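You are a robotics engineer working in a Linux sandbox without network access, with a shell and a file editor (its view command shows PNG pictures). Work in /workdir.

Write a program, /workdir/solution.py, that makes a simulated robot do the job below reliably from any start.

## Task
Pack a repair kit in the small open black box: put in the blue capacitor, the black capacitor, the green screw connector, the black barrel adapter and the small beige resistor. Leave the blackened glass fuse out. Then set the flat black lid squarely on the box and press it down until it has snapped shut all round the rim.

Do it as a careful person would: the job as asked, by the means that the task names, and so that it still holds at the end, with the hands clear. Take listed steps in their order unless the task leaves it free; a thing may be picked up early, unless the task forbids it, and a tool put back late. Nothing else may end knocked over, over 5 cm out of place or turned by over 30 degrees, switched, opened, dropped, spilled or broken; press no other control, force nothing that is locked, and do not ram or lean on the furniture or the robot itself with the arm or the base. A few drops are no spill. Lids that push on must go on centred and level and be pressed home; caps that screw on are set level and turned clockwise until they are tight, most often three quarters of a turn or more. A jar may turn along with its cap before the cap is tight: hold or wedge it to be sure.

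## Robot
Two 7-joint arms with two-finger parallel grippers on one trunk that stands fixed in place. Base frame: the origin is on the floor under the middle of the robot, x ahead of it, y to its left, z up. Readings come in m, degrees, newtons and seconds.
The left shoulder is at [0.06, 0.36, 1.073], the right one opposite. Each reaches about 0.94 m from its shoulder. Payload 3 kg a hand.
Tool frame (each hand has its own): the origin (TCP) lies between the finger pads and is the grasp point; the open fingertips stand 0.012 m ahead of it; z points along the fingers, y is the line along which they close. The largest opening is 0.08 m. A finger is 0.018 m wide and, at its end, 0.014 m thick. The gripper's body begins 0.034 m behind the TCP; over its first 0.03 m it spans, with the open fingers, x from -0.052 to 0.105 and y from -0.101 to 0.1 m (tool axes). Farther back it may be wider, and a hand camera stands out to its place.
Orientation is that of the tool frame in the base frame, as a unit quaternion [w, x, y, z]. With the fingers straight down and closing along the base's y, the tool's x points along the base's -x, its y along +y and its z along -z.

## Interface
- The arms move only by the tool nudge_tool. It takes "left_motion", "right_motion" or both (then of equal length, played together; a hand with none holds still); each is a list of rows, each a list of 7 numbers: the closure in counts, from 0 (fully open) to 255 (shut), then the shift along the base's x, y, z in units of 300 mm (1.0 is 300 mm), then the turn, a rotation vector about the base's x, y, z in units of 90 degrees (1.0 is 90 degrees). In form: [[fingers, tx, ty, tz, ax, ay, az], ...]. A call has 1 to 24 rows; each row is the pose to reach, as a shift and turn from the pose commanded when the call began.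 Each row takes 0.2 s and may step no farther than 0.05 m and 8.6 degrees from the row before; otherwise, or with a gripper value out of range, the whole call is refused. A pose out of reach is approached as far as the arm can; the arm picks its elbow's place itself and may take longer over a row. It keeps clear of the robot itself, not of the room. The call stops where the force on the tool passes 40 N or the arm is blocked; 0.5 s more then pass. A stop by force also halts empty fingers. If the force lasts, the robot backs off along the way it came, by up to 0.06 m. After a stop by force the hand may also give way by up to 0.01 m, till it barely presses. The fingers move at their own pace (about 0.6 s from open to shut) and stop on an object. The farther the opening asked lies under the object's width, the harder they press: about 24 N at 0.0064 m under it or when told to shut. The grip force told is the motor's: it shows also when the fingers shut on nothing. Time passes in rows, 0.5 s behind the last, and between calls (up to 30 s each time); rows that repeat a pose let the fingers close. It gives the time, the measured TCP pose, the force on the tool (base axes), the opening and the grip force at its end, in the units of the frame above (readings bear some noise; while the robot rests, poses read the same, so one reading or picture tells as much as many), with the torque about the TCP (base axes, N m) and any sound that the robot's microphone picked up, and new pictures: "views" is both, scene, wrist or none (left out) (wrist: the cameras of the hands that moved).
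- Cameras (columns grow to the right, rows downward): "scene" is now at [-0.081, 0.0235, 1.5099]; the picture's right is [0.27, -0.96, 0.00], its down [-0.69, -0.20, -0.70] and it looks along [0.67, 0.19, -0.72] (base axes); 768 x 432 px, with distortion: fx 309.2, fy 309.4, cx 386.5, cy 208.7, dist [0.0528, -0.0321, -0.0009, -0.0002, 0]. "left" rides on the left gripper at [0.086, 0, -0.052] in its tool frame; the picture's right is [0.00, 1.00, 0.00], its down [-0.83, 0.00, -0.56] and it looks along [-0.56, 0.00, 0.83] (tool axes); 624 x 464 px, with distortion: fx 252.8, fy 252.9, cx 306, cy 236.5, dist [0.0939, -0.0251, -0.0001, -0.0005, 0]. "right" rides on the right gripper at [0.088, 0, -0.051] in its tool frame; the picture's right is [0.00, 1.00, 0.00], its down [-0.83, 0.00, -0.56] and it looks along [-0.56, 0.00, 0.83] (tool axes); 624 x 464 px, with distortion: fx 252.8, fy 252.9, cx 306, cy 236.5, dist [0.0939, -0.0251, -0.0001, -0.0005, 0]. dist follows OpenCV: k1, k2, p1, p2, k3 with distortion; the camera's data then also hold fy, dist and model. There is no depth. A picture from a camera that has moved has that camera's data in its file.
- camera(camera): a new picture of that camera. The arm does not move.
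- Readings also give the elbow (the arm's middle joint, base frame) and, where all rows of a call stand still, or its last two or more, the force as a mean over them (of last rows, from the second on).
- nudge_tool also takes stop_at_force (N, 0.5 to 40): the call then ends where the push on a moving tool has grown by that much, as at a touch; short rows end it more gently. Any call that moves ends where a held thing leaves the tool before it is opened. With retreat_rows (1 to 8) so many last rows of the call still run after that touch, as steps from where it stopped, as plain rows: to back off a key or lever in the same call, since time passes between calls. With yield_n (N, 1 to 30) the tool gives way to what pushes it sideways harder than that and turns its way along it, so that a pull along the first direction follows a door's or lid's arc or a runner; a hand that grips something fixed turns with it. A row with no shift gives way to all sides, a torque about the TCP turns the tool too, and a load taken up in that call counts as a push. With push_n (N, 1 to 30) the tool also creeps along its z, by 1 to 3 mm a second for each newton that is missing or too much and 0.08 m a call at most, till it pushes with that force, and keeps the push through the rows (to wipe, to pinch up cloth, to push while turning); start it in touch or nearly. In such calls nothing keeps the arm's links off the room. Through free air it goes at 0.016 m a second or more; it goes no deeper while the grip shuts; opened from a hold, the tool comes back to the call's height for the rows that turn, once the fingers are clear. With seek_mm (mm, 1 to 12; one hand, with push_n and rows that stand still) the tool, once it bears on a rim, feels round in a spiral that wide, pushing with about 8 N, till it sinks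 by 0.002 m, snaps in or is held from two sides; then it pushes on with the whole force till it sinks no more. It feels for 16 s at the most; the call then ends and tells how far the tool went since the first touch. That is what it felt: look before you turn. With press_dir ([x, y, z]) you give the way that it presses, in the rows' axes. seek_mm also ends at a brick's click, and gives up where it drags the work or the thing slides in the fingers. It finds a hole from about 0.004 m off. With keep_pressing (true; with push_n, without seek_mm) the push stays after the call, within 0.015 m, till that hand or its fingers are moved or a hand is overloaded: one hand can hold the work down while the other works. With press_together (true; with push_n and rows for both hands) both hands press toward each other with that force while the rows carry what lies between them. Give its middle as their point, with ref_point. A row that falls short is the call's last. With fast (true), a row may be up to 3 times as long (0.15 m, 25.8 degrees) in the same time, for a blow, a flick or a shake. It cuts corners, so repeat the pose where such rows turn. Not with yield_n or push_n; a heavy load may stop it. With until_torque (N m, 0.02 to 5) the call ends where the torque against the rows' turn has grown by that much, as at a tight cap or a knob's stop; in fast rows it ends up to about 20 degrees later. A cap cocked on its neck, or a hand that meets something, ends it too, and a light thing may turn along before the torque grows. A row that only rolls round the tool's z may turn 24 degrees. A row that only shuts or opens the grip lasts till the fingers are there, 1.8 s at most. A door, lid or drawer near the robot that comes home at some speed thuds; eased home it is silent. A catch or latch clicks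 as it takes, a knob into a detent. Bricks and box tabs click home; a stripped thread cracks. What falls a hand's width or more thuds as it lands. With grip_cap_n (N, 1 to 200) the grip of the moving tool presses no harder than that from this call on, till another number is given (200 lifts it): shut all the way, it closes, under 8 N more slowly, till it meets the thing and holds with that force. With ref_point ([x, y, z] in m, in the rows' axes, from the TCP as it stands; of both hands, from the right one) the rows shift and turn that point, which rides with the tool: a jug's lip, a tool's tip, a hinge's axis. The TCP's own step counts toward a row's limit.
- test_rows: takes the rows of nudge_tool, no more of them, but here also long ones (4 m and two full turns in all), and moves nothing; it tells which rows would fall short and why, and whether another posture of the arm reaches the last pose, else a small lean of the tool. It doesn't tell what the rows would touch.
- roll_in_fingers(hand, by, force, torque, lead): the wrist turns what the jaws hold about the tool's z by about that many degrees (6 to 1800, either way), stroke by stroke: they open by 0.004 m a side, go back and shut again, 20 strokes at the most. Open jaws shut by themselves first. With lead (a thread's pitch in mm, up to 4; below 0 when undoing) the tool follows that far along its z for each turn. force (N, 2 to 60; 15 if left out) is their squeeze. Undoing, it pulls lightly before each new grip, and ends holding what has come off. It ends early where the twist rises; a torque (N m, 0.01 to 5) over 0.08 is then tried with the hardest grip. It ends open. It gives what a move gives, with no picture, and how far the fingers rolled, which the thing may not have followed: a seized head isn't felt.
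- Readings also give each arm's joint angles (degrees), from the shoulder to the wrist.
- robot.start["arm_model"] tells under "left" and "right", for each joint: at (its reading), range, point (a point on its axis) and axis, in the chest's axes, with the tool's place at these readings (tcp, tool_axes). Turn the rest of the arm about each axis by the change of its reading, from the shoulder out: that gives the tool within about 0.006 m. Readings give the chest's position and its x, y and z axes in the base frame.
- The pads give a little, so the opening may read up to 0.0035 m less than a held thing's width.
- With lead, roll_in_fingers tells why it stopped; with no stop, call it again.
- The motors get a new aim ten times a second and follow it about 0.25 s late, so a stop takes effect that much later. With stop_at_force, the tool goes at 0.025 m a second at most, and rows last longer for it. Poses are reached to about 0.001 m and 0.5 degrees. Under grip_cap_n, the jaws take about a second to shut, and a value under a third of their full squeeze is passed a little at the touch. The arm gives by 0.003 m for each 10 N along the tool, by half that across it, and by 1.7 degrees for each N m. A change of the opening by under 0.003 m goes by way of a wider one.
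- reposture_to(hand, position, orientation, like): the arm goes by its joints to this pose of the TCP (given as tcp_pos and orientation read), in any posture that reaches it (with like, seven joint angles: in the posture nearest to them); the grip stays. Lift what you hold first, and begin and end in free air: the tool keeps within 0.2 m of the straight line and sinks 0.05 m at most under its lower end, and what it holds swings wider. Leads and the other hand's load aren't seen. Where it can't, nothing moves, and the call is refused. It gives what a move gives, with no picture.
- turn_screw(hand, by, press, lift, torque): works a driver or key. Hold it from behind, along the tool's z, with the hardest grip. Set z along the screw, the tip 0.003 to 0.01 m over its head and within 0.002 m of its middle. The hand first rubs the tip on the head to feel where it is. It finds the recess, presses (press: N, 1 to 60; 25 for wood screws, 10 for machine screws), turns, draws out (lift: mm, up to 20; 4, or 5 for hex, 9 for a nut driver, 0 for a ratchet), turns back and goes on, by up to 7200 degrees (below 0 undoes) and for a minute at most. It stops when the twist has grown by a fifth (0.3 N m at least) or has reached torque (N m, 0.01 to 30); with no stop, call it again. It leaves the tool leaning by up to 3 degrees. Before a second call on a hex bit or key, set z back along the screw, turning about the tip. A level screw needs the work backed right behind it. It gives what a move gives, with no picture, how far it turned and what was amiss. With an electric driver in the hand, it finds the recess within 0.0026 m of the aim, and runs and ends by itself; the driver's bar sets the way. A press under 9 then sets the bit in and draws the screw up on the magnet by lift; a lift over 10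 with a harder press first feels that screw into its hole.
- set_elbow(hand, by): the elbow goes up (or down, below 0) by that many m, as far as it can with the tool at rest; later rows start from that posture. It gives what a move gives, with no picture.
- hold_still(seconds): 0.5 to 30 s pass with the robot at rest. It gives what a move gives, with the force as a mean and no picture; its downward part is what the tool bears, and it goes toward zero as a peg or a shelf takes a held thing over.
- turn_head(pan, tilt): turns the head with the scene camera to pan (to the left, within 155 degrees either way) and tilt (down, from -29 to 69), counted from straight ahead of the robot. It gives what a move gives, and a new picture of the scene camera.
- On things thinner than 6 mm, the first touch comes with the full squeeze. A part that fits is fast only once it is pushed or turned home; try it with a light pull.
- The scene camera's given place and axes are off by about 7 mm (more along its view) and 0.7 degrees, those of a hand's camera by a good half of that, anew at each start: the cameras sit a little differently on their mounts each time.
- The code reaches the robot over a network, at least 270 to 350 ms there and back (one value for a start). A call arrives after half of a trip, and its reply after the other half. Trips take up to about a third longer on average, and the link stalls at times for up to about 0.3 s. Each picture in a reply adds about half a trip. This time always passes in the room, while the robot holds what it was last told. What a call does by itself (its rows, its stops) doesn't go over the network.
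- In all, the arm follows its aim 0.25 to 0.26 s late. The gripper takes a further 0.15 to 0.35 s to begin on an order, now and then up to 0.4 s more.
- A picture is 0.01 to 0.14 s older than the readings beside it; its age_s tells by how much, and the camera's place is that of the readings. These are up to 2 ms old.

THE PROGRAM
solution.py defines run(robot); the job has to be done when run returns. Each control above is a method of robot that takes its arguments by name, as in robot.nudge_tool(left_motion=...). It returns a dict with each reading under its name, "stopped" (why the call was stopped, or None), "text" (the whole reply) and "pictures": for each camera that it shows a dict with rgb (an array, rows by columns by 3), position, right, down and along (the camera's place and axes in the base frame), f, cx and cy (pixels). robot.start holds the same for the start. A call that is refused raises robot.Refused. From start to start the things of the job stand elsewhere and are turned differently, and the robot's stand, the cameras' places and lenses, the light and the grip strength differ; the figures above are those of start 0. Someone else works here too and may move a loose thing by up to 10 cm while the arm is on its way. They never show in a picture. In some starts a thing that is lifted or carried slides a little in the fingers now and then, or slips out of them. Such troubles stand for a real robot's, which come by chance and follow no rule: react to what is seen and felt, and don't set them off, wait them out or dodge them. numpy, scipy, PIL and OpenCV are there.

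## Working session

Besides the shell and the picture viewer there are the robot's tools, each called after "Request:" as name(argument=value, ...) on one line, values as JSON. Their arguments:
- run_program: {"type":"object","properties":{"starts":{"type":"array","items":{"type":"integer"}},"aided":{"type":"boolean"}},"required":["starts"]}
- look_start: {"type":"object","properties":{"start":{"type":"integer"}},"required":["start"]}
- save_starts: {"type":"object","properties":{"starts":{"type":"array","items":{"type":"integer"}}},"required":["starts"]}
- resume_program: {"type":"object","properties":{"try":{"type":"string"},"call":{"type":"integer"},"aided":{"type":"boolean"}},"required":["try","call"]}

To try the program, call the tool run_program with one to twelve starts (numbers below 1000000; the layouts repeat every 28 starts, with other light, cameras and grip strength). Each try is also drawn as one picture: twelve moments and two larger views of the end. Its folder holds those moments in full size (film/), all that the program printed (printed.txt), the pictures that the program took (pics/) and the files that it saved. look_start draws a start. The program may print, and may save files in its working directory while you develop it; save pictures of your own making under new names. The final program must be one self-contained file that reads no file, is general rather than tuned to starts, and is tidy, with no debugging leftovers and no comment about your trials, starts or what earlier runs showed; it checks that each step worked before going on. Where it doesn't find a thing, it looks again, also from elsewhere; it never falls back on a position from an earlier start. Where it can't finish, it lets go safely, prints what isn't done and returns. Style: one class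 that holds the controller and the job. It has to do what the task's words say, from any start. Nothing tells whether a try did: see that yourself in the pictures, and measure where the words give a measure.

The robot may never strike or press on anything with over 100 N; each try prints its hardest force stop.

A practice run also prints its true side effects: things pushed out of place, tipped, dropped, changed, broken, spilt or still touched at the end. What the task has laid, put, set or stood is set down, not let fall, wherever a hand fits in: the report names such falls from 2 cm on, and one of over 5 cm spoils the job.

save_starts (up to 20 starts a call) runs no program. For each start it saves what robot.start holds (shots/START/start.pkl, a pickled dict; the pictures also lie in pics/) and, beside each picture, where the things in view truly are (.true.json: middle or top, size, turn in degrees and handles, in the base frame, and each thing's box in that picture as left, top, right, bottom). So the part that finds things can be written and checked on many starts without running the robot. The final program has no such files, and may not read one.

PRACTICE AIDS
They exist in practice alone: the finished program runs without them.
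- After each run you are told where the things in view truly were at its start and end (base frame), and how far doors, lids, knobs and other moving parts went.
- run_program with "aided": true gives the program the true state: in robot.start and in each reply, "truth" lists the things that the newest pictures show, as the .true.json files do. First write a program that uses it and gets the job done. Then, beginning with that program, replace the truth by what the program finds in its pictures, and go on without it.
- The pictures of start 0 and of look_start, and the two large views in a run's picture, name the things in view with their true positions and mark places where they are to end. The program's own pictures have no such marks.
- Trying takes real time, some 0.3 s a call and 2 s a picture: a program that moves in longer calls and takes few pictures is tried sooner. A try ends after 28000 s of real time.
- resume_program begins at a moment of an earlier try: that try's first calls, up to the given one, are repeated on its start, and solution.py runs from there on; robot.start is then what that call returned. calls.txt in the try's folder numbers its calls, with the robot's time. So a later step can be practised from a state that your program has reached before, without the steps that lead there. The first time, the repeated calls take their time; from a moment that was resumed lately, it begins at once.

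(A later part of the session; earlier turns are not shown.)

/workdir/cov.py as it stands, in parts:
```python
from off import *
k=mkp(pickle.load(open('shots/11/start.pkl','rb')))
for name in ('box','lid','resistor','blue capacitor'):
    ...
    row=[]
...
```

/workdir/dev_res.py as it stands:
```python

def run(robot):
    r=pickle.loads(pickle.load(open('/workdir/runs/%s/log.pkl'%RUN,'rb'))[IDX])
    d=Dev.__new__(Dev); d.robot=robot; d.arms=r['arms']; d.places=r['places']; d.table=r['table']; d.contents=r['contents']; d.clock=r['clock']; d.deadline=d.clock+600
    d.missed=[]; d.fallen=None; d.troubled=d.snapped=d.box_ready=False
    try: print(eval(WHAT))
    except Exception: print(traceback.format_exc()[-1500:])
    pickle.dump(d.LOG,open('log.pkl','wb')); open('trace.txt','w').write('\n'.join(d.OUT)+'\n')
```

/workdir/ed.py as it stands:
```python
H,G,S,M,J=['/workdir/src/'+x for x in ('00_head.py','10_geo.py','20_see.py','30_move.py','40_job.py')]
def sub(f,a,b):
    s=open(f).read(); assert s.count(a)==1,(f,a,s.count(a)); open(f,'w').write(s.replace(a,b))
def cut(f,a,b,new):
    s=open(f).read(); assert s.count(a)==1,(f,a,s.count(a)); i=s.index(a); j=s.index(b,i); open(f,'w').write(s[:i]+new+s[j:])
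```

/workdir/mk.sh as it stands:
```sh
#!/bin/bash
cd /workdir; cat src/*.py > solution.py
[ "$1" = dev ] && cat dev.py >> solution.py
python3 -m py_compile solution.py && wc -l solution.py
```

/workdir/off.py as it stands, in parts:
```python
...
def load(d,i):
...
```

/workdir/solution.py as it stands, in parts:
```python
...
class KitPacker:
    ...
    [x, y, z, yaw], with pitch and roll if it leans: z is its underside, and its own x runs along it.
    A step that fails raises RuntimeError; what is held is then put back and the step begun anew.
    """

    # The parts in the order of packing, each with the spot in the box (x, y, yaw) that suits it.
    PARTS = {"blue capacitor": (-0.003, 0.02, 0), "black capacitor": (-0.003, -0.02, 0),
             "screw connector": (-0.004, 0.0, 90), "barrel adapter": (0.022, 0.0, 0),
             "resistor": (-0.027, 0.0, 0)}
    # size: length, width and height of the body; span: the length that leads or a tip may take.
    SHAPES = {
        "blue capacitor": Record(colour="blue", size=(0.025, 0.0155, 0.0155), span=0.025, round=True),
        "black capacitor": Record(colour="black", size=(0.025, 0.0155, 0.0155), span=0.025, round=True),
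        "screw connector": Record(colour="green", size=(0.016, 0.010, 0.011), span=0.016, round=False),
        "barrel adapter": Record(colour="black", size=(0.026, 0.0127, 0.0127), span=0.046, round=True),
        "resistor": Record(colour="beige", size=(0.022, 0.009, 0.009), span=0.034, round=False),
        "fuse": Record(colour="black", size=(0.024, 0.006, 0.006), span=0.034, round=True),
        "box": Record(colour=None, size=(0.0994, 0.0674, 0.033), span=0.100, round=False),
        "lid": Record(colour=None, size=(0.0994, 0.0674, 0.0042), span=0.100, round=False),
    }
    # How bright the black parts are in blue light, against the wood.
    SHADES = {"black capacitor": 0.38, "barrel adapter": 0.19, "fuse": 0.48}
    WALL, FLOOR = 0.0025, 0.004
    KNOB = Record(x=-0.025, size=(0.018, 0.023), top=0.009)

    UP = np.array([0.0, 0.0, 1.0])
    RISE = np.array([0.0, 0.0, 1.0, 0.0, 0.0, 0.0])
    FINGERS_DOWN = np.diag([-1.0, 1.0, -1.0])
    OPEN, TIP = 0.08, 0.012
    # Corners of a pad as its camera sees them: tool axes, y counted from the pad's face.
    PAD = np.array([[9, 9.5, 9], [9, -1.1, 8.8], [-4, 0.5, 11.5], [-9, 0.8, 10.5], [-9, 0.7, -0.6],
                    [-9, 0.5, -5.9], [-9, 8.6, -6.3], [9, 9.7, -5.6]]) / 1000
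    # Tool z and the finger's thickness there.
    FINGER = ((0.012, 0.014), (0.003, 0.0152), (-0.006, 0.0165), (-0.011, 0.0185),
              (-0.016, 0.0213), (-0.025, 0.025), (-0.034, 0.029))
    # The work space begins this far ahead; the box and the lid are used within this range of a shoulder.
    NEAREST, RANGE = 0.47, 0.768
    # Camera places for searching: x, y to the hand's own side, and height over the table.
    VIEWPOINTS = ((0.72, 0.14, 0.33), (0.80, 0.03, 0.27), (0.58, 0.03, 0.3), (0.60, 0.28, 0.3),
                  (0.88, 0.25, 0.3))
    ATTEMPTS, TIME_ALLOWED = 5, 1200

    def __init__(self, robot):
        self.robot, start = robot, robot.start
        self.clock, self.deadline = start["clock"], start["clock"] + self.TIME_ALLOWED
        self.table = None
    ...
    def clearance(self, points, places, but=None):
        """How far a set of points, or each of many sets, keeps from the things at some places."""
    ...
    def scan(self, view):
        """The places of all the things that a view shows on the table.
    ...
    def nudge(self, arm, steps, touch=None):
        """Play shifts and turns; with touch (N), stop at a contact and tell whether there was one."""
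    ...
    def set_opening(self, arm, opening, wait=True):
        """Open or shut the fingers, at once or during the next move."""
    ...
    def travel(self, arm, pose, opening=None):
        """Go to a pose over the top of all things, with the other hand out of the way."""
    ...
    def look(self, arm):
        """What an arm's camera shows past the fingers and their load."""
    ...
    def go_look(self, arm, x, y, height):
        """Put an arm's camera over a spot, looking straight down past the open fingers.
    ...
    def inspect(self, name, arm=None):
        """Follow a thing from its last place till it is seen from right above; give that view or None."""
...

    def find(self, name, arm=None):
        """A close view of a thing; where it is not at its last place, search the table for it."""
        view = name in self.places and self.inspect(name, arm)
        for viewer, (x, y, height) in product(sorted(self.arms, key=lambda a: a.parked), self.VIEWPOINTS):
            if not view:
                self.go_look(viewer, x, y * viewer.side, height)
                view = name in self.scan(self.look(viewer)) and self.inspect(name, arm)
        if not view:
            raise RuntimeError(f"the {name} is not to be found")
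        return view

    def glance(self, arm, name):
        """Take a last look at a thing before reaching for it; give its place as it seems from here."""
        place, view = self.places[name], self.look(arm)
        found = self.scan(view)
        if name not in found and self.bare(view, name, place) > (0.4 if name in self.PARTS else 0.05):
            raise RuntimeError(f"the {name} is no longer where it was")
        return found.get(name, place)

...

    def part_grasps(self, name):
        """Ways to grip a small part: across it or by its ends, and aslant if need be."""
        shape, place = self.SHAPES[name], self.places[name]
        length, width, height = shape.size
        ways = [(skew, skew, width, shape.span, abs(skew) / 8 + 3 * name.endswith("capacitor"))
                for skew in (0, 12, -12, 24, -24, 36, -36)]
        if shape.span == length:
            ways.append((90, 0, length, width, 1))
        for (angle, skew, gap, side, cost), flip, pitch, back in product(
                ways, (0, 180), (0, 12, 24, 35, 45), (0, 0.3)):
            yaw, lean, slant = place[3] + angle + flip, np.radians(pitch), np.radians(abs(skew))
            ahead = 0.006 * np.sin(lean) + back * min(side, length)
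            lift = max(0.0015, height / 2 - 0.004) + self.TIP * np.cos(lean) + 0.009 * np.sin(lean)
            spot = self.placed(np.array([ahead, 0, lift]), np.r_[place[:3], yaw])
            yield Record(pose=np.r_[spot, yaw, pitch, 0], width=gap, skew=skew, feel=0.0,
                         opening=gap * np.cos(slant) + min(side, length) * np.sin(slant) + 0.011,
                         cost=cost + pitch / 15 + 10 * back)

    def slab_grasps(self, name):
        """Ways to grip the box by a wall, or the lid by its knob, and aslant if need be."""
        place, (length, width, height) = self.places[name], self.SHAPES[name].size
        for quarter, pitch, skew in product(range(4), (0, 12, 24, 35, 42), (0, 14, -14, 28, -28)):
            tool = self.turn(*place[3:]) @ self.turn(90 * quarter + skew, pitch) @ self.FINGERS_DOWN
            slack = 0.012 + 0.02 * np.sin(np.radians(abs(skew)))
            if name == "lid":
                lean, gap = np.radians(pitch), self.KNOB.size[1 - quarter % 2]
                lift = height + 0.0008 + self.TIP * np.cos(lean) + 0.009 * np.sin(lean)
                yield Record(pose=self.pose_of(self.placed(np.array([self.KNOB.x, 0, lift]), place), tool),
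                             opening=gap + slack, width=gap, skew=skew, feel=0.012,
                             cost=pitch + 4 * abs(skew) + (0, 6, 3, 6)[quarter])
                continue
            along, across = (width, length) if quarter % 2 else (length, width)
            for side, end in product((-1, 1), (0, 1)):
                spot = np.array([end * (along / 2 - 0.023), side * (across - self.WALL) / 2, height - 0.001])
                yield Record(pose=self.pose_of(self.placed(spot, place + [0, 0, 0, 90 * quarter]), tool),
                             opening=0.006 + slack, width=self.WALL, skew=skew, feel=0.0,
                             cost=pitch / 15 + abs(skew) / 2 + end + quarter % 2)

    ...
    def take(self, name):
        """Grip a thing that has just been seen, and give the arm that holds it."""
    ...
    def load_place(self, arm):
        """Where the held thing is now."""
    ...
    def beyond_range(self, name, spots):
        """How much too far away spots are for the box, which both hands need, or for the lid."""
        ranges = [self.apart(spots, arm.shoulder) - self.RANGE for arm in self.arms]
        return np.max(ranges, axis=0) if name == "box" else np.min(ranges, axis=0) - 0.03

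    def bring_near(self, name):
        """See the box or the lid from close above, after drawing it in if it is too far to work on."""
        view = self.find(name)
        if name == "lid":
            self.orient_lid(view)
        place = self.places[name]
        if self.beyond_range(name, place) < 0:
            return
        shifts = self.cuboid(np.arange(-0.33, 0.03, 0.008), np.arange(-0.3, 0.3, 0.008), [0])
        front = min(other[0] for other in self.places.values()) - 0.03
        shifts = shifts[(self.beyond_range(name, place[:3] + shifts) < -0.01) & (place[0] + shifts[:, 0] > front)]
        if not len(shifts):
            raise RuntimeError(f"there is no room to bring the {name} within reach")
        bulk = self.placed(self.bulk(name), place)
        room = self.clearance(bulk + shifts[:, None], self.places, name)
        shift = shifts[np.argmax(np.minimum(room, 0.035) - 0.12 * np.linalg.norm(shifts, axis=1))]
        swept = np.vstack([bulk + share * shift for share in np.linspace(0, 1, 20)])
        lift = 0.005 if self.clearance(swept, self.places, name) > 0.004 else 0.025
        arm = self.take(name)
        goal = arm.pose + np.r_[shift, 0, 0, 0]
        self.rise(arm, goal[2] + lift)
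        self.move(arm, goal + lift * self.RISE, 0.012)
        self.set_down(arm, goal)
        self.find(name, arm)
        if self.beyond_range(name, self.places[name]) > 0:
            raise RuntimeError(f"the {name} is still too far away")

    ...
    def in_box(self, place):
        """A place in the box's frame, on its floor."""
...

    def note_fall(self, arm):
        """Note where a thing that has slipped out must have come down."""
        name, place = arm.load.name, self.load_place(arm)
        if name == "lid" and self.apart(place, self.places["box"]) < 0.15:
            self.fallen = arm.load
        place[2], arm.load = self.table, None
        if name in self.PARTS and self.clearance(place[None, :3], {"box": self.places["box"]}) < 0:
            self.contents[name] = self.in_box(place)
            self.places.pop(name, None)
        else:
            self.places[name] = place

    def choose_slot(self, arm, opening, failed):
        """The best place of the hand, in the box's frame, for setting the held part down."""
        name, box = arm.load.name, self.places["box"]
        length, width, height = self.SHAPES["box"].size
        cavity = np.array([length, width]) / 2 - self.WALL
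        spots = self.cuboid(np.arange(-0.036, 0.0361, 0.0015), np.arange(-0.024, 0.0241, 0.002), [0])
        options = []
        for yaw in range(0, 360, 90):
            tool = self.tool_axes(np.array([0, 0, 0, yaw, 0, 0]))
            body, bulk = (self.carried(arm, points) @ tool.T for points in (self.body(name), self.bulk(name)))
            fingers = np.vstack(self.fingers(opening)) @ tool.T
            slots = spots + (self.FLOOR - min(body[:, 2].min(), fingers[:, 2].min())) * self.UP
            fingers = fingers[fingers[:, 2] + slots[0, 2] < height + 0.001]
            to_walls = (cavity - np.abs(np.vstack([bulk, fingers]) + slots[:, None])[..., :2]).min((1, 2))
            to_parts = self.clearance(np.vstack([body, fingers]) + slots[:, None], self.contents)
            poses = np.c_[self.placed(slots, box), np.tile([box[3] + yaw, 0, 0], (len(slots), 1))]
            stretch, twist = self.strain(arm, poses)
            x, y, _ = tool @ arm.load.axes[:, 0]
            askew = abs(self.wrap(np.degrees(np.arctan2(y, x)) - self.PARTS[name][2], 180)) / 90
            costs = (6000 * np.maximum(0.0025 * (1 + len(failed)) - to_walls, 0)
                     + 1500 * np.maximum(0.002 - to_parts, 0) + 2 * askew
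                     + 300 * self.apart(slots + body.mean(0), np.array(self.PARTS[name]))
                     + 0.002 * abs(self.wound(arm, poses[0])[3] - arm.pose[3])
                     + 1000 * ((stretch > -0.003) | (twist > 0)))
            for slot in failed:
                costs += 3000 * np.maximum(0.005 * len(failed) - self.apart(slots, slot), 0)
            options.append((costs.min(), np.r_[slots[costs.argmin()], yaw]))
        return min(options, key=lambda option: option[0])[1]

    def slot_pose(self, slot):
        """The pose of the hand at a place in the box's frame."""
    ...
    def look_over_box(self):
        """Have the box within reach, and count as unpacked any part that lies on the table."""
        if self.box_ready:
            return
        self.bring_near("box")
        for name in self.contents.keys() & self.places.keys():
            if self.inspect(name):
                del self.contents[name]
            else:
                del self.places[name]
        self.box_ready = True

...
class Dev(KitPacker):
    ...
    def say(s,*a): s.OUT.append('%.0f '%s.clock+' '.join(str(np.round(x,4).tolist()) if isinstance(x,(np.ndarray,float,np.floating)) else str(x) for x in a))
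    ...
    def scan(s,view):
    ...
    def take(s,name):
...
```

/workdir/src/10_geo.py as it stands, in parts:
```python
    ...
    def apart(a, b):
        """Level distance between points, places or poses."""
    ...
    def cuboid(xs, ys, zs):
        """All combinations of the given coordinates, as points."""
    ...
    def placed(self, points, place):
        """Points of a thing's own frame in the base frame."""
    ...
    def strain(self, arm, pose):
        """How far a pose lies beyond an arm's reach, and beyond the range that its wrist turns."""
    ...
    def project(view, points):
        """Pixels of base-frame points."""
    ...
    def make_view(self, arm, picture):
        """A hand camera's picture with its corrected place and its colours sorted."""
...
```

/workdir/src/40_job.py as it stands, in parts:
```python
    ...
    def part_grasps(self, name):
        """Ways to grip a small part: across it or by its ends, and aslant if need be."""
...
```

Request:
run_program(starts=[25,26,27,29,33,38,39,40,50,52,62,63], aided=true)

```text
start 25: the program ran to its end; ended at 279 s after 121 calls; force stops 0; side effects: none; picture: runs/028_start25/film.png
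truly, at the start (base frame, m): capacitor middle [0.7, 0.087, 0.748], turned 0.0 degrees; project box middle [0.682, -0.001, 0.756], turned -47.0 degrees; capacitor middle [0.79, 0.088, 0.748], turned 0.0 degrees; screw connector middle [0.716, 0.165, 0.745], turned 59.0 degrees; barrel adapter middle [0.66, -0.138, 0.746], turned 0.0 degrees; small resistor middle [0.918, 0.207, 0.744], turned 15.0 degrees; project box lid middle [0.75, -0.22, 0.744], turned 0.0 degrees; microfibre cloth middle [0.761, 0.421, 0.743]; blackened fuse middle [0.88, -0.13, 0.743], turned 0.0 degrees
truly, at the end (base frame, m): capacitor middle [0.671, -0.013, 0.752], turned 43.0 degrees; project box middle [0.682, -0.001, 0.756], turned -47.0 degrees; capacitor middle [0.699, 0.014, 0.752], turned -137.0 degrees; screw connector middle [0.681, 0.0, 0.749], turned 46.0 degrees; barrel adapter middle [0.669, 0.013, 0.755], turned 44.0 degrees; small resistor middle [0.698, -0.014, 0.748], turned 134.0 degrees; microfibre cloth middle [0.761, 0.421, 0.743]
The kit is packed and the lid is shut.
clock 279 cpu 21 pics 26

start 26: the program ran to its end; ended at 301 s after 134 calls; force stops 0; side effects: none; picture: runs/028_start26/film.png
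truly, at the start (base frame, m): capacitor middle [0.75, 0.087, 0.748], turned 0.0 degrees; project box middle [0.719, 0.176, 0.756], turned -150.0 degrees; capacitor middle [0.84, 0.088, 0.748], turned 0.0 degrees; screw connector middle [0.828, 0.04, 0.745], turned 30.0 degrees; barrel adapter middle [0.71, -0.138, 0.746], turned 0.0 degrees; small resistor middle [0.761, 0.02, 0.744], turned -174.0 degrees; project box lid middle [0.8, -0.22, 0.744], turned 0.0 degrees; blackened fuse middle [0.93, -0.13, 0.743], turned 0.0 degrees
truly, at the end (base frame, m): capacitor middle [0.677, -0.026, 0.752], turned 118.0 degrees; project box middle [0.688, -0.041, 0.756], turned -151.0 degrees; capacitor middle [0.697, -0.059, 0.752], turned 119.0 degrees; screw connector middle [0.687, -0.046, 0.749], turned 119.0 degrees; barrel adapter middle [0.712, -0.028, 0.751], turned 118.0 degrees; small resistor middle [0.664, -0.054, 0.748], turned -151.0 degrees; microfibre cloth middle [0.811, 0.421, 0.743]; project box lid middle [0.688, -0.041, 0.778], turned 29.0 degrees
The kit is packed and the lid is shut.
clock 301 cpu 22 pics 28

start 27: the program ran to its end; ended at 297 s after 134 calls; force stops 0; side effects: none; picture: runs/028_start27/film.png
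truly, at the start (base frame, m): capacitor middle [0.7, 0.187, 0.748], turned 0.0 degrees; project box middle [0.876, 0.081, 0.756], turned 82.0 degrees; capacitor middle [0.79, 0.188, 0.748], turned 0.0 degrees; screw connector middle [0.825, -0.061, 0.745], turned 49.0 degrees; barrel adapter middle [0.66, -0.038, 0.746], turned 0.0 degrees; small resistor middle [0.714, 0.327, 0.744], turned -25.0 degrees; project box lid middle [0.75, -0.12, 0.744], turned 0.0 degrees
truly, at the end (base frame, m): capacitor middle [0.647, 0.084, 0.752], turned -8.0 degrees; project box middle [0.67, 0.085, 0.756], turned 82.0 degrees; capacitor middle [0.688, 0.08, 0.752], turned -8.0 degrees; screw connector middle [0.666, 0.082, 0.749], turned -8.0 degrees; barrel adapter middle [0.674, 0.102, 0.754], turned -6.0 degrees; small resistor middle [0.667, 0.06, 0.748], turned -98.0 degrees; microfibre cloth middle [0.761, 0.521, 0.743]; project box lid middle [0.67, 0.085, 0.778], turned 82.0 degrees
The kit is packed and the lid is shut.
clock 296 cpu 21 pics 29

start 29: the program ran to its end; ended at 300 s after 141 calls; force stops 0; side effects: none; picture: runs/028_start29/film.png
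truly, at the start (base frame, m): capacitor middle [0.7, 0.137, 0.748], turned 0.0 degrees; project box middle [0.867, 0.095, 0.756], turned -82.0 degrees; capacitor middle [0.79, 0.138, 0.748], turned 0.0 degrees; screw connector middle [0.549, 0.25, 0.745], turned 162.0 degrees; barrel adapter middle [0.66, -0.088, 0.746], turned 0.0 degrees; small resistor middle [0.629, 0.113, 0.744], turned 150.0 degrees; project box lid middle [0.75, -0.17, 0.744], turned 0.0 degrees; microfibre cloth middle [0.761, 0.471, 0.743]; blackened fuse middle [0.88, -0.08, 0.743], turned 0.0 degrees
truly, at the end (base frame, m): capacitor middle [0.681, 0.022, 0.752], turned 6.0 degrees; project box middle [0.704, 0.027, 0.756], turned -84.0 degrees; capacitor middle [0.723, 0.025, 0.752], turned -174.0 degrees; screw connector middle [0.705, 0.021, 0.749], turned -174.0 degrees; barrel adapter middle [0.701, 0.042, 0.754], turned 6.0 degrees; small resistor middle [0.708, -0.001, 0.748], turned -83.0 degrees; microfibre cloth middle [0.761, 0.471, 0.743]
The kit is packed and the lid is shut.
clock 300 cpu 22 pics 28

start 33: the program ran to its end; ended at 310 s after 138 calls; force stops 0; side effects: none; picture: runs/028_start33/film.png
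truly, at the start (base frame, m): capacitor middle [0.7, 0.187, 0.748], turned 0.0 degrees; project box middle [0.676, 0.267, 0.756], turned 170.0 degrees; capacitor middle [0.79, 0.188, 0.748], turned 0.0 degrees; screw connector middle [0.531, 0.088, 0.745], turned 79.0 degrees; barrel adapter middle [0.66, -0.038, 0.746], turned 0.0 degrees; small resistor middle [0.866, 0.203, 0.744], turned 119.0 degrees; project box lid middle [0.75, -0.12, 0.744], turned 0.0 degrees; microfibre cloth middle [0.761, 0.521, 0.743]; blackened fuse middle [0.88, -0.03, 0.743], turned 0.0 degrees
truly, at the end (base frame, m): capacitor middle [0.633, 0.092, 0.752], turned 79.0 degrees; project box middle [0.634, 0.112, 0.756], turned 170.0 degrees; capacitor middle [0.64, 0.129, 0.752], turned 79.0 degrees; screw connector middle [0.64, 0.109, 0.749], turned 79.0 degrees; barrel adapter middle [0.617, 0.114, 0.751], turned 80.0 degrees; small resistor middle [0.658, 0.108, 0.752], turned 170.0 degrees; project box lid middle [0.634, 0.112, 0.778], turned -10.0 degrees; microfibre cloth middle [0.761, 0.521, 0.743]
The kit is packed and the lid is shut.
clock 310 cpu 24 pics 31

start 38: the program ran to its end; ended at 292 s after 133 calls; force stops 0; side effects: none; picture: runs/028_start38/film.png
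truly, at the start (base frame, m): capacitor middle [0.75, 0.137, 0.748], turned 0.0 degrees; project box middle [0.858, 0.035, 0.756], turned 107.0 degrees; capacitor middle [0.84, 0.138, 0.748], turned 0.0 degrees; screw connector middle [0.81, 0.245, 0.745], turned -39.0 degrees; barrel adapter middle [0.71, -0.088, 0.746], turned 0.0 degrees; small resistor middle [0.69, 0.213, 0.744], turned -116.0 degrees; project box lid middle [0.8, -0.17, 0.744], turned 0.0 degrees; blackened fuse middle [0.93, -0.08, 0.743], turned 0.0 degrees
truly, at the end (base frame, m): capacitor middle [0.672, 0.028, 0.752], turned 18.0 degrees; project box middle [0.691, 0.037, 0.756], turned 108.0 degrees; capacitor middle [0.705, 0.04, 0.752], turned 16.0 degrees; screw connector middle [0.685, 0.032, 0.752], turned 28.0 degrees; barrel adapter middle [0.686, 0.057, 0.751], turned 10.0 degrees; small resistor middle [0.699, 0.011, 0.748], turned -72.0 degrees; microfibre cloth middle [0.811, 0.471, 0.743]; project box lid middle [0.691, 0.037, 0.778], turned 108.0 degrees
The kit is packed and the lid is shut.
clock 292 cpu 21 pics 28

start 39: the program ran to its end; ended at 310 s after 141 calls; force stops 0; side effects: none; picture: runs/028_start39/film.png
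truly, at the start (base frame, m): capacitor middle [0.7, 0.137, 0.748], turned 0.0 degrees; project box middle [0.801, 0.018, 0.756], turned -41.0 degrees; capacitor middle [0.79, 0.138, 0.748], turned 0.0 degrees; screw connector middle [0.53, 0.224, 0.745], turned -70.0 degrees; barrel adapter middle [0.66, -0.088, 0.746], turned 0.0 degrees; small resistor middle [0.709, 0.19, 0.744], turned 48.0 degrees; project box lid middle [0.75, -0.17, 0.744], turned 0.0 degrees; microfibre cloth middle [0.761, 0.471, 0.743]; blackened fuse middle [0.88, -0.08, 0.743], turned 0.0 degrees
truly, at the end (base frame, m): capacitor middle [0.714, -0.001, 0.752], turned -130.0 degrees; project box middle [0.722, 0.013, 0.756], turned -40.0 degrees; capacitor middle [0.738, 0.027, 0.752], turned -130.0 degrees; screw connector middle [0.726, 0.012, 0.749], turned -130.0 degrees; barrel adapter middle [0.707, 0.034, 0.751], turned -129.0 degrees; small resistor middle [0.743, -0.005, 0.748], turned -40.0 degrees; microfibre cloth middle [0.761, 0.471, 0.743]
The kit is packed and the lid is shut.
clock 310 cpu 25 pics 28

start 40: the program ran to its end; ended at 326 s after 141 calls; force stops 0; side effects: none; picture: runs/028_start40/film.png
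truly, at the start (base frame, m): capacitor middle [0.7, 0.087, 0.748], turned 0.0 degrees; project box middle [0.812, -0.025, 0.756], turned -172.0 degrees; capacitor middle [0.79, 0.088, 0.748], turned 0.0 degrees; screw connector middle [0.609, 0.222, 0.745], turned -39.0 degrees; barrel adapter middle [0.66, -0.138, 0.746], turned 0.0 degrees; small resistor middle [0.778, 0.202, 0.744], turned -71.0 degrees; project box lid middle [0.75, -0.22, 0.744], turned 0.0 degrees; microfibre cloth middle [0.761, 0.421, 0.743]
truly, at the end (base frame, m): capacitor middle [0.719, 0.012, 0.752], turned -81.0 degrees; project box middle [0.723, -0.005, 0.756], turned -171.0 degrees; capacitor middle [0.725, -0.026, 0.752], turned 100.0 degrees; screw connector middle [0.721, -0.01, 0.749], turned -82.0 degrees; barrel adapter middle [0.744, -0.007, 0.751], turned -81.0 degrees; small resistor middle [0.698, -0.01, 0.748], turned 8.0 degrees; microfibre cloth middle [0.761, 0.421, 0.743]
The kit is packed and the lid is shut.
clock 326 cpu 20 pics 28

start 50: the program ran to its end; ended at 289 s after 137 calls; force stops 0; side effects: none; picture: runs/028_start50/film.png
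truly, at the start (base frame, m): capacitor middle [0.7, 0.137, 0.748], turned 0.0 degrees; project box middle [0.918, 0.072, 0.756], turned -22.0 degrees; capacitor middle [0.79, 0.138, 0.748], turned 0.0 degrees; screw connector middle [0.61, -0.073, 0.745], turned -88.0 degrees; barrel adapter middle [0.66, -0.088, 0.746], turned 0.0 degrees; small resistor middle [0.823, 0.198, 0.744], turned -21.0 degrees; project box lid middle [0.75, -0.17, 0.744], turned 0.0 degrees; microfibre cloth middle [0.761, 0.471, 0.743]
truly, at the end (base frame, m): capacitor middle [0.715, -0.006, 0.752], turned 68.0 degrees; project box middle [0.718, 0.012, 0.756], turned -23.0 degrees; capacitor middle [0.729, 0.031, 0.752], turned -112.0 degrees; screw connector middle [0.723, 0.01, 0.749], turned -112.0 degrees; barrel adapter middle [0.704, 0.02, 0.754], turned 69.0 degrees; small resistor middle [0.742, 0.004, 0.751], turned -22.0 degrees; microfibre cloth middle [0.761, 0.471, 0.743]
The kit is packed and the lid is shut.
clock 289 cpu 20 pics 28

start 52: the program ran to its end; ended at 292 s after 126 calls; force stops 0; side effects: none; picture: runs/028_start52/film.png
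truly, at the start (base frame, m): capacitor middle [0.75, 0.187, 0.748], turned 0.0 degrees; project box middle [0.615, -0.053, 0.756], turned -145.0 degrees; capacitor middle [0.84, 0.188, 0.748], turned 0.0 degrees; screw connector middle [0.594, 0.267, 0.745], turned -63.0 degrees; barrel adapter middle [0.71, -0.038, 0.746], turned 0.0 degrees; small resistor middle [0.95, 0.249, 0.744], turned 130.0 degrees; project box lid middle [0.8, -0.12, 0.744], turned 0.0 degrees; microfibre cloth middle [0.811, 0.521, 0.743]
truly, at the end (base frame, m): capacitor middle [0.604, -0.04, 0.752], turned 124.0 degrees; project box middle [0.615, -0.053, 0.756], turned -145.0 degrees; capacitor middle [0.627, -0.073, 0.752], turned 125.0 degrees; screw connector middle [0.613, -0.057, 0.749], turned -55.0 degrees; barrel adapter middle [0.63, -0.044, 0.754], turned -53.0 degrees; microfibre cloth middle [0.811, 0.521, 0.743]
Setback: the resistor is out of reach.
Setback: the resistor is out of reach.
Setback: the resistor is out of reach.
Setback: the resistor is out of reach.
Setback: the resistor is out of reach.
Setback: the resistor is out of reach.
Setback: the resistor is out of reach.
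Setback: the resistor is out of reach.
Setback: the resistor is out of reach.
Setback: the resistor is out of reach.
Not done: the resistor is not in the box.
Not done: the lid is not shut.
clock 292 cpu 26 pics 38

start 62: the program ran to its end; ended at 308 s after 134 calls; force stops 0; side effects: none; picture: runs/028_start62/film.png
truly, at the start (base frame, m): capacitor middle [0.75, 0.137, 0.748], turned 0.0 degrees; project box middle [0.614, -0.092, 0.756], turned -41.0 degrees; capacitor middle [0.84, 0.138, 0.748], turned 0.0 degrees; screw connector middle [0.823, -0.041, 0.745], turned 2.0 degrees; barrel adapter middle [0.71, -0.088, 0.746], turned 0.0 degrees; small resistor middle [0.583, 0.295, 0.744], turned -39.0 degrees
truly, at the end (base frame, m): capacitor middle [0.605, -0.108, 0.752], turned 56.0 degrees; project box middle [0.616, -0.09, 0.756], turned -41.0 degrees; capacitor middle [0.632, -0.074, 0.752], turned -131.0 degrees; screw connector middle [0.617, -0.092, 0.749], turned -130.0 degrees; barrel adapter middle [0.6, -0.083, 0.751], turned -47.0 degrees; small resistor middle [0.638, -0.107, 0.748], turned -40.0 degrees; project box lid middle [0.616, -0.09, 0.778], turned -41.0 degrees; microfibre cloth middle [0.811, 0.471, 0.743]
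The kit is packed and the lid is shut.
clock 308 cpu 21 pics 28

start 63: the program ran to its end; ended at 293 s after 132 calls; force stops 0; side effects: none; picture: runs/028_start63/film.png
truly, at the start (base frame, m): capacitor middle [0.7, 0.187, 0.748], turned 0.0 degrees; project box middle [0.804, 0.011, 0.756], turned -115.0 degrees; capacitor middle [0.79, 0.188, 0.748], turned 0.0 degrees; screw connector middle [0.706, -0.03, 0.745], turned -178.0 degrees; barrel adapter middle [0.66, -0.038, 0.746], turned 0.0 degrees; small resistor middle [0.921, 0.259, 0.744], turned 166.0 degrees; project box lid middle [0.75, -0.12, 0.744], turned 0.0 degrees; microfibre cloth middle [0.761, 0.521, 0.743]; blackened fuse middle [0.88, -0.03, 0.743], turned 0.0 degrees
truly, at the end (base frame, m): capacitor middle [0.643, 0.097, 0.752], turned -25.0 degrees; project box middle [0.661, 0.091, 0.756], turned -115.0 degrees; capacitor middle [0.676, 0.082, 0.752], turned 155.0 degrees; screw connector middle [0.658, 0.087, 0.749], turned 156.0 degrees; barrel adapter middle [0.666, 0.106, 0.754], turned -23.0 degrees; small resistor middle [0.648, 0.067, 0.748], turned 66.0 degrees; microfibre cloth middle [0.761, 0.521, 0.743]; project box lid middle [0.661, 0.091, 0.778], turned 65.0 degrees
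The kit is packed and the lid is shut.
clock 293 cpu 21 pics 28
```

```bash
cd /workdir && grep "resis" runs/028_start52/trace.txt | cut -c1-120 | head -5; grep -i "grasp res\|took res" runs/017_start24/trace.txt runs/028_start{25,63}/trace.txt; python3 - <<'E'
from off import *
L=pickle.load(open('runs/028_start52/log.pkl','rb'))
k,a,r=load(L,len(L)-3); print(k.places['resistor'],k.arms[1].shoulder,[t for t in r['truth'] if 'res' in t['name']])
G=list(k.part_grasps('resistor')); P=np.array([g.pose for g in G]); s,t=k.strain(k.arms[1],P)
for i in np.argsort(s+(t>0))[:4]: print(np.round(P[i],4),G[i].skew,round(s[i],4),round(t[i]))
S=pickle.load(open('shots/24/start.pkl','rb')); m=S['arm_model']['left']; print({x:np.round(m[x],4).tolist() for x in ('range','point','tcp')})
v=k.make_view(a,r['pic']); p=k.places['resistor']; s=np.linspace(-0.025,0.025,300); g=k.placed(k.cuboid(-s,-s,[0.005]),p*[1,1,1,0]); px=k.project(v,g).reshape(300,300,2).astype(np.float32)
ims=[cv2.remap(r['pic']['rgb'][...,::-1],px[...,0],px[...,1],cv2.INTER_CUBIC)]
for d in ('028_start25','028_start40','028_start62'):
    L=pickle.load(open('runs/%s/log.pkl'%d,'rb'))
    for i in range(len(L)):
        k,a,r=load(L,i)
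        if 'resistor' in k.places and not a.load and k.apart(k.places['resistor'],a.pose)<0.07 and a.width<0.04:
            v=k.make_view(a,r['pic']); x,y=np.int32(k.project(v,k.places['resistor'][:3])); ims.append(cv2.resize(r['pic']['rgb'][y-45:y+45,x-45:x+45,::-1],(300,300),interpolation=cv2.INTER_CUBIC)); break
cv2.imwrite('tmp/a.png',np.hstack(ims))
E
```

```text
38   scan 4 lid:e1.4,1.1,0.2 box:e-0.8,-0.7,0.2 blue :e0.8,2.9,0.0 screw:e-1.2,2.6,3.0 resis:e2.8,2.5,5.0 black:e1.0,1.8
77   scan 9 resis:e2.1,1.6,5.0 black:e1.0,0.2,0.0 [17, 54, 2, 76, -49, 44, -80]
167   scan 18 resis:e1.3,0.1,-1.0 [3, 69, 9, 55, -45, 31, -121]
180   scan 20 resis:e1.3,-0.0,-1.0 [4, 68, 9, 55, -45, 32, -120]
192   scan 22 resis:e1.4,0.3,-1.0 [4, 69, 9, 54, -45, 32, -120]
runs/017_start24/trace.txt:181 grasp resistor left [0.9383, 0.2512, 0.7563, 168.0, 45.0, 0.0] skew 36 open 0.0312 w 0.009
runs/017_start24/trace.txt:190 took resistor 0.0081 [0.4899, -0.392, -1.2492]
runs/028_start25/trace.txt:182 grasp resistor left [0.9129, 0.2069, 0.7562, 195.0, 45.0, 0.0] skew 0 open 0.02 w 0.009
runs/028_start25/trace.txt:192 took resistor 0.0079 [1.5851, 0.741, -0.5492]
runs/028_start63/trace.txt:186 grasp resistor left [0.9174, 0.2619, 0.7568, 168.0, 35.0, 0.0] skew 0 open 0.02 w 0.009
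runs/028_start63/trace.txt:196 took resistor 0.0081 [-0.9697, 0.6314, -0.292]
[  0.9513386    0.24960756   0.7401     129.        ] [0.0598 0.36   1.073 ] []
[  0.9416   0.2522   0.7566 165.      35.       0.    ] 36 0.0061 -2
[  0.948    0.2505   0.7566 165.      35.       0.    ] 36 0.0124 -2
[  0.9426   0.2519   0.7562 165.      24.       0.    ] 36 0.0242 -5
[  0.949    0.2502   0.7562 165.      24.       0.    ] 36 0.0306 -5
{'range': [[-164.0, 164.0], [-99.0, 99.0], [-164.0, 164.0], [6.0, 174.0], [-164.0, 164.0], [-33.0, 179.0], [-209.0, 119.0]], 'point': [[0.06, 0.36, 0.0], [0.06, 0.36, 0.0], [-0.0042, 0.3612, 0.3094], [0.0762, 0.3531, 0.3261], [0.4369, 0.3206, 0.1742], [0.4369, 0.3206, 0.1742], [0.5246, 0.3131, 0.0672]], 'tcp': [0.5246, 0.3131, -0.0328]}
```

View /workdir/tmp/a.png

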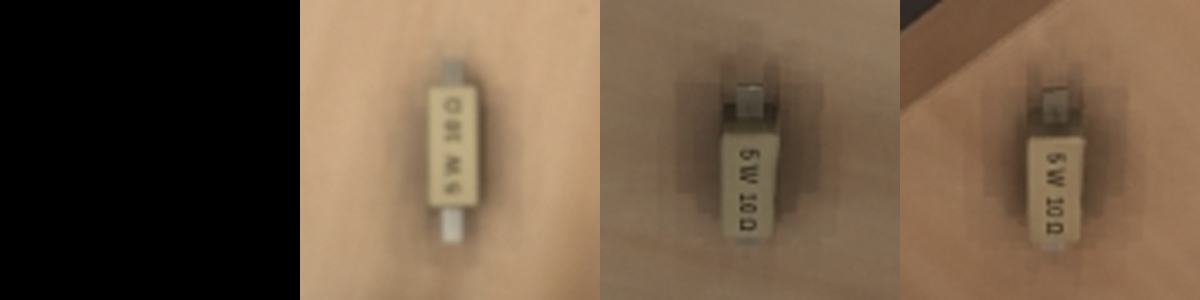

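```bash
cd /workdir && python3 - <<'E'
from ed import *
sub(J,'for skew in (0, 12, -12, 24, -24, 36, -36)]','for skew in range(-48, 49, 12)]')
sub(J,'(0, 12, 24, 35, 45), (0, 0.3)):','(0, 12, 24, 35, 45), (0, 0.3, 0.5)):')
sub(J,'''        """How much too far away spots are for the box, which both hands need, or for the lid."""
        ranges = [self.apart(spots, arm.shoulder) - self.RANGE for arm in self.arms]
        return np.max(ranges, axis=0) if name == "box" else np.min(ranges, axis=0) - 0.03
''','''        """How much too far away spots are for a thing; the box has to be in range of both hands."""
        ranges = [self.apart(spots, arm.shoulder) for arm in self.arms]
        return (np.max if name == "box" else np.min)(ranges, axis=0) - self.RANGES.get(name, self.REACH)
''')
sub(H,'''    # The work space begins this far ahead; the box and the lid are used within this range of a shoulder.
    NEAREST, RANGE = 0.47, 0.768
''','''    # The work space begins this far ahead; things are worked on within these distances of a shoulder.
    NEAREST, REACH, RANGES = 0.47, 0.875, {"box": 0.768, "lid": 0.798}
''')
sub(J,'"""See the box or the lid from close above, after drawing it in if it is too far to work on."""','"""See a thing from close above, after drawing it in if it is too far to work on."""')
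sub(J,'''        self.find(name)
        arm = self.take(name)
        opening''','''        self.bring_near(name)
        arm = self.take(name)
        opening''')
E
python3 cov.py | tail -17; ./mk.sh dev; grep -n camera runs/028_start52/calls.txt | sed -n 18,20p;  echo "RUN,IDX,WHAT='028_start52',18,'d.fill_box()'" >> solution.py; cat dev_res.py >> solution.py
```

```text
resistor
   0.84 [100, 100, 100, 100, 100]
   0.86 [95, 90, 100, 100, 100]
   0.88 [85, 85, 100, 100, 100]
   0.9 [0, 75, 85, 95, 100]
   0.92 [0, 0, 70, 85, 95]
   0.94 [0, 0, 0, 75, 80]
   0.96 [0, 0, 0, 0, 65]
blue capacitor
   0.84 [100, 100, 100, 100, 100]
   0.86 [100, 100, 100, 100, 100]
   0.88 [100, 100, 100, 100, 100]
   0.9 [0, 95, 100, 100, 100]
   0.92 [0, 0, 85, 100, 100]
   0.94 [0, 0, 0, 90, 100]
   0.96 [0, 0, 0, 0, 70]
[ 0.0601 -0.36    1.0732]
1188 solution.py
71:71 154.7 s camera
77:77 167.1 s camera
80:80 174.3 s camera
```

```bash
cd /workdir && python3 - <<'E'
from ed import *
cut(J,'    def part_grasps','    def slab_grasps','''    def part_grasps(self, name):
        """Ways to grip a small part: across it or by its ends, and aslant if need be."""
        shape, place = self.SHAPES[name], self.places[name]
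        length, width, height = shape.size
        ways = [(skew, skew, width, width, length, abs(skew) / 8 + 3 * name.endswith("capacitor"))
                for skew in range(-48, 49, 12)]
        ways.append((90, 0, shape.ends, shape.span, width, 1 + 600 * (shape.span - length)))
        for (angle, skew, grip, gap, side, cost), flip, pitch, back in product(
                ways, (0, 180), (0, 12, 24, 35, 45), (0, 0.3, 0.5)):
            yaw, lean, slant = place[3] + angle + flip, np.radians(pitch), np.radians(abs(skew))
            ahead = 0.006 * np.sin(lean) + back * side
            lift = max(0.0015, height / 2 - 0.004) + self.TIP * np.cos(lean) + 0.009 * np.sin(lean)
            spot = self.placed(np.array([ahead, 0, lift]), np.r_[place[:3], yaw])
            yield Record(pose=np.r_[spot, yaw, pitch, 0], width=grip, skew=skew, feel=0.0,
                         opening=gap * np.cos(slant) + side * np.sin(slant) + 0.011,
                         cost=cost + pitch / 15 + 10 * back)

''')
cut(H,'    # size: length, width','    # How bright','''    # size: length, width and height of the body; ends: the length with tabs or a tip;
    # span: the length that these may take, whichever way round the thing lies.
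    SHAPES = {name: Record(colour=colour, size=np.array(size) / 1000, ends=ends / 1000, span=span / 1000,
                           round=name.endswith(("capacitor", "adapter", "fuse")))
              for name, colour, size, ends, span in (
                  ("blue capacitor", "blue", (25, 15.5, 15.5), 25, 25),
                  ("black capacitor", "black", (25, 15.5, 15.5), 25, 25),
                  ("screw connector", "green", (16, 10, 11), 16, 16),
                  ("barrel adapter", "black", (26, 12.7, 12.7), 36, 46),
                  ("resistor", "beige", (22, 9, 9), 34, 34),
                  ("fuse", "black", (24, 6, 6), 34, 34),
                  ("box", None, (99.4, 67.4, 33), 100, 100),
                  ("lid", None, (99.4, 67.4, 4.2), 100, 100))}
''')
sub(H,'    # size: length, width and height of the body; ends','    # Given in mm. size: length, width and height of the body; ends')
E
python3 cov.py | tail -17 | head -8; ./mk.sh dev; echo "RUN,IDX,WHAT='028_start52',18,'d.fill_box()'" >> solution.py; cat dev_res.py >> solution.py
```

```text
resistor
   0.84 [100, 100, 100, 100, 100]
   0.86 [100, 100, 100, 100, 100]
   0.88 [95, 100, 100, 100, 100]
   0.9 [0, 90, 100, 100, 100]
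   0.92 [0, 0, 70, 100, 100]
   0.94 [0, 0, 0, 90, 100]
   0.96 [0, 0, 0, 0, 65]
1189 solution.py
```

Request:
resume_program(try="028_start52", call=77, aided=true)

```text
start 52: the program ran to its end; ended at 235 s after 31 calls; force stops 0; side effects: none; picture: runs/029_start52/film.png
truly, at the start (base frame, m): capacitor middle [0.75, 0.187, 0.748], turned 0.0 degrees; project box middle [0.615, -0.053, 0.756], turned -145.0 degrees; capacitor middle [0.84, 0.188, 0.748], turned 0.0 degrees; screw connector middle [0.594, 0.267, 0.745], turned -63.0 degrees; barrel adapter middle [0.71, -0.038, 0.746], turned 0.0 degrees; small resistor middle [0.95, 0.249, 0.744], turned 130.0 degrees; project box lid middle [0.8, -0.12, 0.744], turned 0.0 degrees; microfibre cloth middle [0.811, 0.521, 0.743]
truly, at the end (base frame, m): capacitor middle [0.605, -0.039, 0.752], turned 125.0 degrees; project box middle [0.616, -0.052, 0.756], turned -145.0 degrees; capacitor middle [0.627, -0.072, 0.752], turned 126.0 degrees; screw connector middle [0.615, -0.055, 0.749], turned -56.0 degrees; barrel adapter middle [0.63, -0.044, 0.754], turned -53.0 degrees; small resistor middle [0.598, -0.066, 0.752], turned 36.0 degrees; project box lid middle [0.8, -0.12, 0.744], turned 0.0 degrees
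True
```

```bash
cd /workdir && cut -c1-170 runs/029*/trace.txt; ./mk.sh dev
```

```text
170   scan 0 box:e1.0,1.0,0.3 lid:e2.9,0.5,0.1 [40, 38, 6, 99, -53, 48, -62]
175   scan 1 resis:e1.3,-0.0,-1.0 [3, 69, 9, 55, -45, 32, -121]
175 grasp resistor left [0.9405, 0.2495, 0.7564, 177.0, 45.0, 0.0] skew 48 open 0.0334 w 0.009
178   scan 2 resis:e1.5,-0.0,-1.0 [0, 68, 4, 65, -58, 2, -125]
185 took resistor 0.0078 [-0.1508, 0.8634, -0.8492]
191   call [] stopped in row 7 (left hand): the force  3 [0.9068, 0.2548, 0.7551, -183.0045, 45.2882, 0.2361] [0.8, -0.4, 0.8] 0.0078
191 release left resistor [0.9068, 0.2548, 0.7551, -183.0045, 45.2882, 0.2361]
196   scan 3 resis:e1.5,0.3,0.0 [8, 61, 3, 66, -47, 33, -104]
196 grasp resistor left [0.922, 0.2544, 0.7566, 177.0, 35.0, 0.0] skew 0 open 0.02 w 0.009
200   scan 4 resis:e0.6,-0.4,0.0 [-7, 67, 18, 66, -49, 16, -143]
207 took resistor 0.0084 [0.5586, 0.0648, 0.808]
207 slot [-31.5, 0.0, 26.1532, 0.0]
218   scan 5 box:e1.6,1.1,0.2 lid:e1.9,-0.7,0.0 [42, 43, -3, 94, 3, 41, 71]
224 release left resistor [0.5914, -0.0699, 0.7653, 35.5287, 0.0392, 0.2533]
234   scan 6 box:e0.9,0.6,0.1 lid:e2.8,0.7,0.1 [34, 39, 13, 98, -57, 52, -61]
1189 solution.py
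```

```bash
cd /workdir && python3 - <<'E'
from ed import *
cut(M,'    def find(self','    def glance','''    def search(self, name, arm=None):
        """Look for a thing at its last place and then all over the table; give a view of it or None."""
        view = name in self.places and self.inspect(name, arm)
        for viewer, (x, y, height) in product(sorted(self.arms, key=lambda a: a.parked), self.VIEWPOINTS):
            if not view:
                self.go_look(viewer, x, y * viewer.side, height)
                view = name in self.scan(self.look(viewer)) and self.inspect(name, arm)
        return view or None

    def find(self, name, arm=None):
        """A view from right above a thing that has to be on the table."""
        view = self.search(name, arm)
        if not view:
            raise RuntimeError(f"the {name} is not to be found")
        return view

''')
cut(J,'    def note_fall','    def choose_slot','''    def note_fall(self, arm):
        """Note where a thing that has slipped out has come down, and whether that may be in the box."""
        name, place = arm.load.name, self.load_place(arm)
        distance = self.clearance(place[None, :3], {"box": self.places["box"] + [0, 0, 0.02, 0]})
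        if name == "lid" and distance < 0.09:
            self.fallen = arm.load
        if name in self.PARTS and distance < 0.04:
            self.contents[name] = self.in_box(place)
        place[2], arm.load = self.table, None
        self.places[name] = place

''')
sub(J,'''            if self.inspect(name):
                del self.contents[name]''','''            if self.search(name):
                del self.contents[name]''')
sub(J,'"""Have the box within reach, and count as unpacked any part that lies on the table."""','"""Have the box within reach; a part in doubt counts as packed only if it is nowhere on the table."""')
E
cat > dev_drop.py <<'E'

class Drop(Dev):
    def choose_slot(s,arm,opening,failed):
        slot=super().choose_slot(arm,opening,failed); n=arm.load.name
        if not hasattr(s,'todo'):
            s.rng=np.random.default_rng(); s.todo={k:1 for k in s.PARTS}
        if s.todo[n]:
            s.todo[n]-=1; a=s.rng.choice([0,1,2,3]); e=s.rng.choice([-0.012,-0.003,0.001,0.009,0.012]); t=s.rng.uniform(-1,1)
            xy=[(0.05+e,0.03*t),(-0.05-e,0.03*t),(0.045*t,0.034+e),(0.045*t,-0.034-e)][a]
            s.travel(arm,s.slot_pose(np.r_[xy,slot[2:]])); load=arm.load; arm.load=None
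            s.set_opening(arm,load.width+0.006); s.set_opening(arm,0); arm.load=load; s.say('DROPPED',n,np.array(xy)); print('drop',n,np.round(xy,3)); s.nudge(arm,np.zeros((1,6)))
        return slot
Dev=Drop
E
./mk.sh dev; cat dev_drop.py >> solution.py
```

```text
1193 solution.py
```

Request:
run_program(starts=[8,14,25], aided=true)

```text
start 8: the program ran to its end; ended at 705 s after 321 calls; force stops 0; side effects: none; picture: runs/030_start8/film.png
truly, at the start (base frame, m): capacitor middle [0.7, 0.137, 0.748], turned 0.0 degrees; project box middle [0.583, -0.014, 0.756], turned 111.0 degrees; capacitor middle [0.79, 0.138, 0.748], turned 0.0 degrees; screw connector middle [0.631, 0.119, 0.745], turned 49.0 degrees; barrel adapter middle [0.66, -0.088, 0.746], turned 0.0 degrees; small resistor middle [0.741, 0.286, 0.744], turned 13.0 degrees; project box lid middle [0.75, -0.17, 0.744], turned 0.0 degrees; blackened fuse middle [0.88, -0.08, 0.743], turned 0.0 degrees; microfibre cloth middle [0.761, 0.471, 0.743]
truly, at the end (base frame, m): project box middle [0.585, -0.017, 0.756], turned 110.0 degrees; capacitor middle [0.568, 0.045, 0.752], turned 35.0 degrees; microfibre cloth middle [0.761, 0.471, 0.743]; project box lid middle [0.585, -0.017, 0.778], turned 109.0 degrees
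drop blue capacitor [-0.038 -0.014]
Setback: the blue capacitor has slipped out.
drop black capacitor [ 0.059 -0.007]
Setback: the black capacitor has slipped out.
drop screw connector [0.004 0.043]
Setback: the screw connector has slipped out.
drop barrel adapter [0.038 0.006]
Setback: the barrel adapter has slipped out.
drop resistor [ 0.006 -0.031]
Setback: the resistor has slipped out.
The kit is packed and the lid is shut.
clock 705 cpu 83 pics 108

start 14: the program ran to its end; ended at 546 s after 262 calls; force stops 0; side effects: none; picture: runs/030_start14/film.png
truly, at the start (base frame, m): capacitor middle [0.7, 0.137, 0.748], turned 0.0 degrees; project box middle [0.578, 0.028, 0.756], turned 108.0 degrees; capacitor middle [0.79, 0.138, 0.748], turned 0.0 degrees; screw connector middle [0.777, 0.025, 0.745], turned 0.0 degrees; barrel adapter middle [0.66, -0.088, 0.746], turned 0.0 degrees; small resistor middle [0.537, 0.201, 0.744], turned 0.0 degrees; project box lid middle [0.75, -0.17, 0.744], turned 0.0 degrees; blackened fuse middle [0.88, -0.08, 0.743], turned 0.0 degrees; microfibre cloth middle [0.761, 0.471, 0.743]
truly, at the end (base frame, m): capacitor middle [0.587, 0.073, 0.756], turned -11.0 degrees; project box middle [0.58, 0.029, 0.756], turned 108.0 degrees; capacitor middle [0.575, -0.007, 0.752], turned 14.0 degrees; screw connector middle [0.586, 0.025, 0.749], turned -76.0 degrees; barrel adapter middle [0.561, 0.023, 0.751], turned -166.0 degrees; small resistor middle [0.577, 0.046, 0.751], turned 111.0 degrees; microfibre cloth middle [0.761, 0.471, 0.743]; project box lid middle [0.58, 0.029, 0.778], turned 108.0 degrees
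drop blue capacitor [ 0.038 -0.015]
Setback: the blue capacitor has slipped out.
drop black capacitor [0.038 0.025]
Setback: the black capacitor has slipped out.
Setback: the screw connector has been moved.
drop screw connector [0.062 0.011]
Setback: the screw connector has slipped out.
drop barrel adapter [ 0.003 -0.043]
Setback: the barrel adapter has slipped out.
drop resistor [0.025 0.043]
Setback: the resistor has slipped out.
The kit is packed and the lid is shut.
clock 546 cpu 57 pics 71

start 25: the program ran to its end; ended at 855 s after 402 calls; force stops 0; side effects: none; picture: runs/030_start25/film.png
truly, at the start (base frame, m): capacitor middle [0.7, 0.087, 0.748], turned 0.0 degrees; project box middle [0.682, -0.001, 0.756], turned -47.0 degrees; capacitor middle [0.79, 0.088, 0.748], turned 0.0 degrees; screw connector middle [0.716, 0.165, 0.745], turned 59.0 degrees; barrel adapter middle [0.66, -0.138, 0.746], turned 0.0 degrees; small resistor middle [0.918, 0.207, 0.744], turned 15.0 degrees; project box lid middle [0.75, -0.22, 0.744], turned 0.0 degrees; microfibre cloth middle [0.761, 0.421, 0.743]; blackened fuse middle [0.88, -0.13, 0.743], turned 0.0 degrees
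truly, at the end (base frame, m): project box middle [0.685, 0.002, 0.756], turned -47.0 degrees; capacitor middle [0.701, 0.009, 0.752], turned -47.0 degrees; screw connector middle [0.679, 0.023, 0.749], turned 44.0 degrees; barrel adapter middle [0.666, 0.039, 0.75], turned 135.0 degrees; small resistor middle [0.684, -0.003, 0.748], turned 124.0 degrees; microfibre cloth middle [0.761, 0.421, 0.743]
drop blue capacitor [0.036 0.031]
Setback: the blue capacitor has slipped out.
drop black capacitor [ 0.062 -0.025]
Setback: the black capacitor has slipped out.
drop screw connector [ 0.02  -0.031]
Setback: the screw connector has slipped out.
drop barrel adapter [ 0.038 -0.01 ]
Setback: the barrel adapter has slipped out.
drop resistor [0.028 0.043]
Setback: the resistor has slipped out.
Setback: the fingers have not got hold of the resistor.
The kit is packed and the lid is shut.
clock 855 cpu 105 pics 140
```

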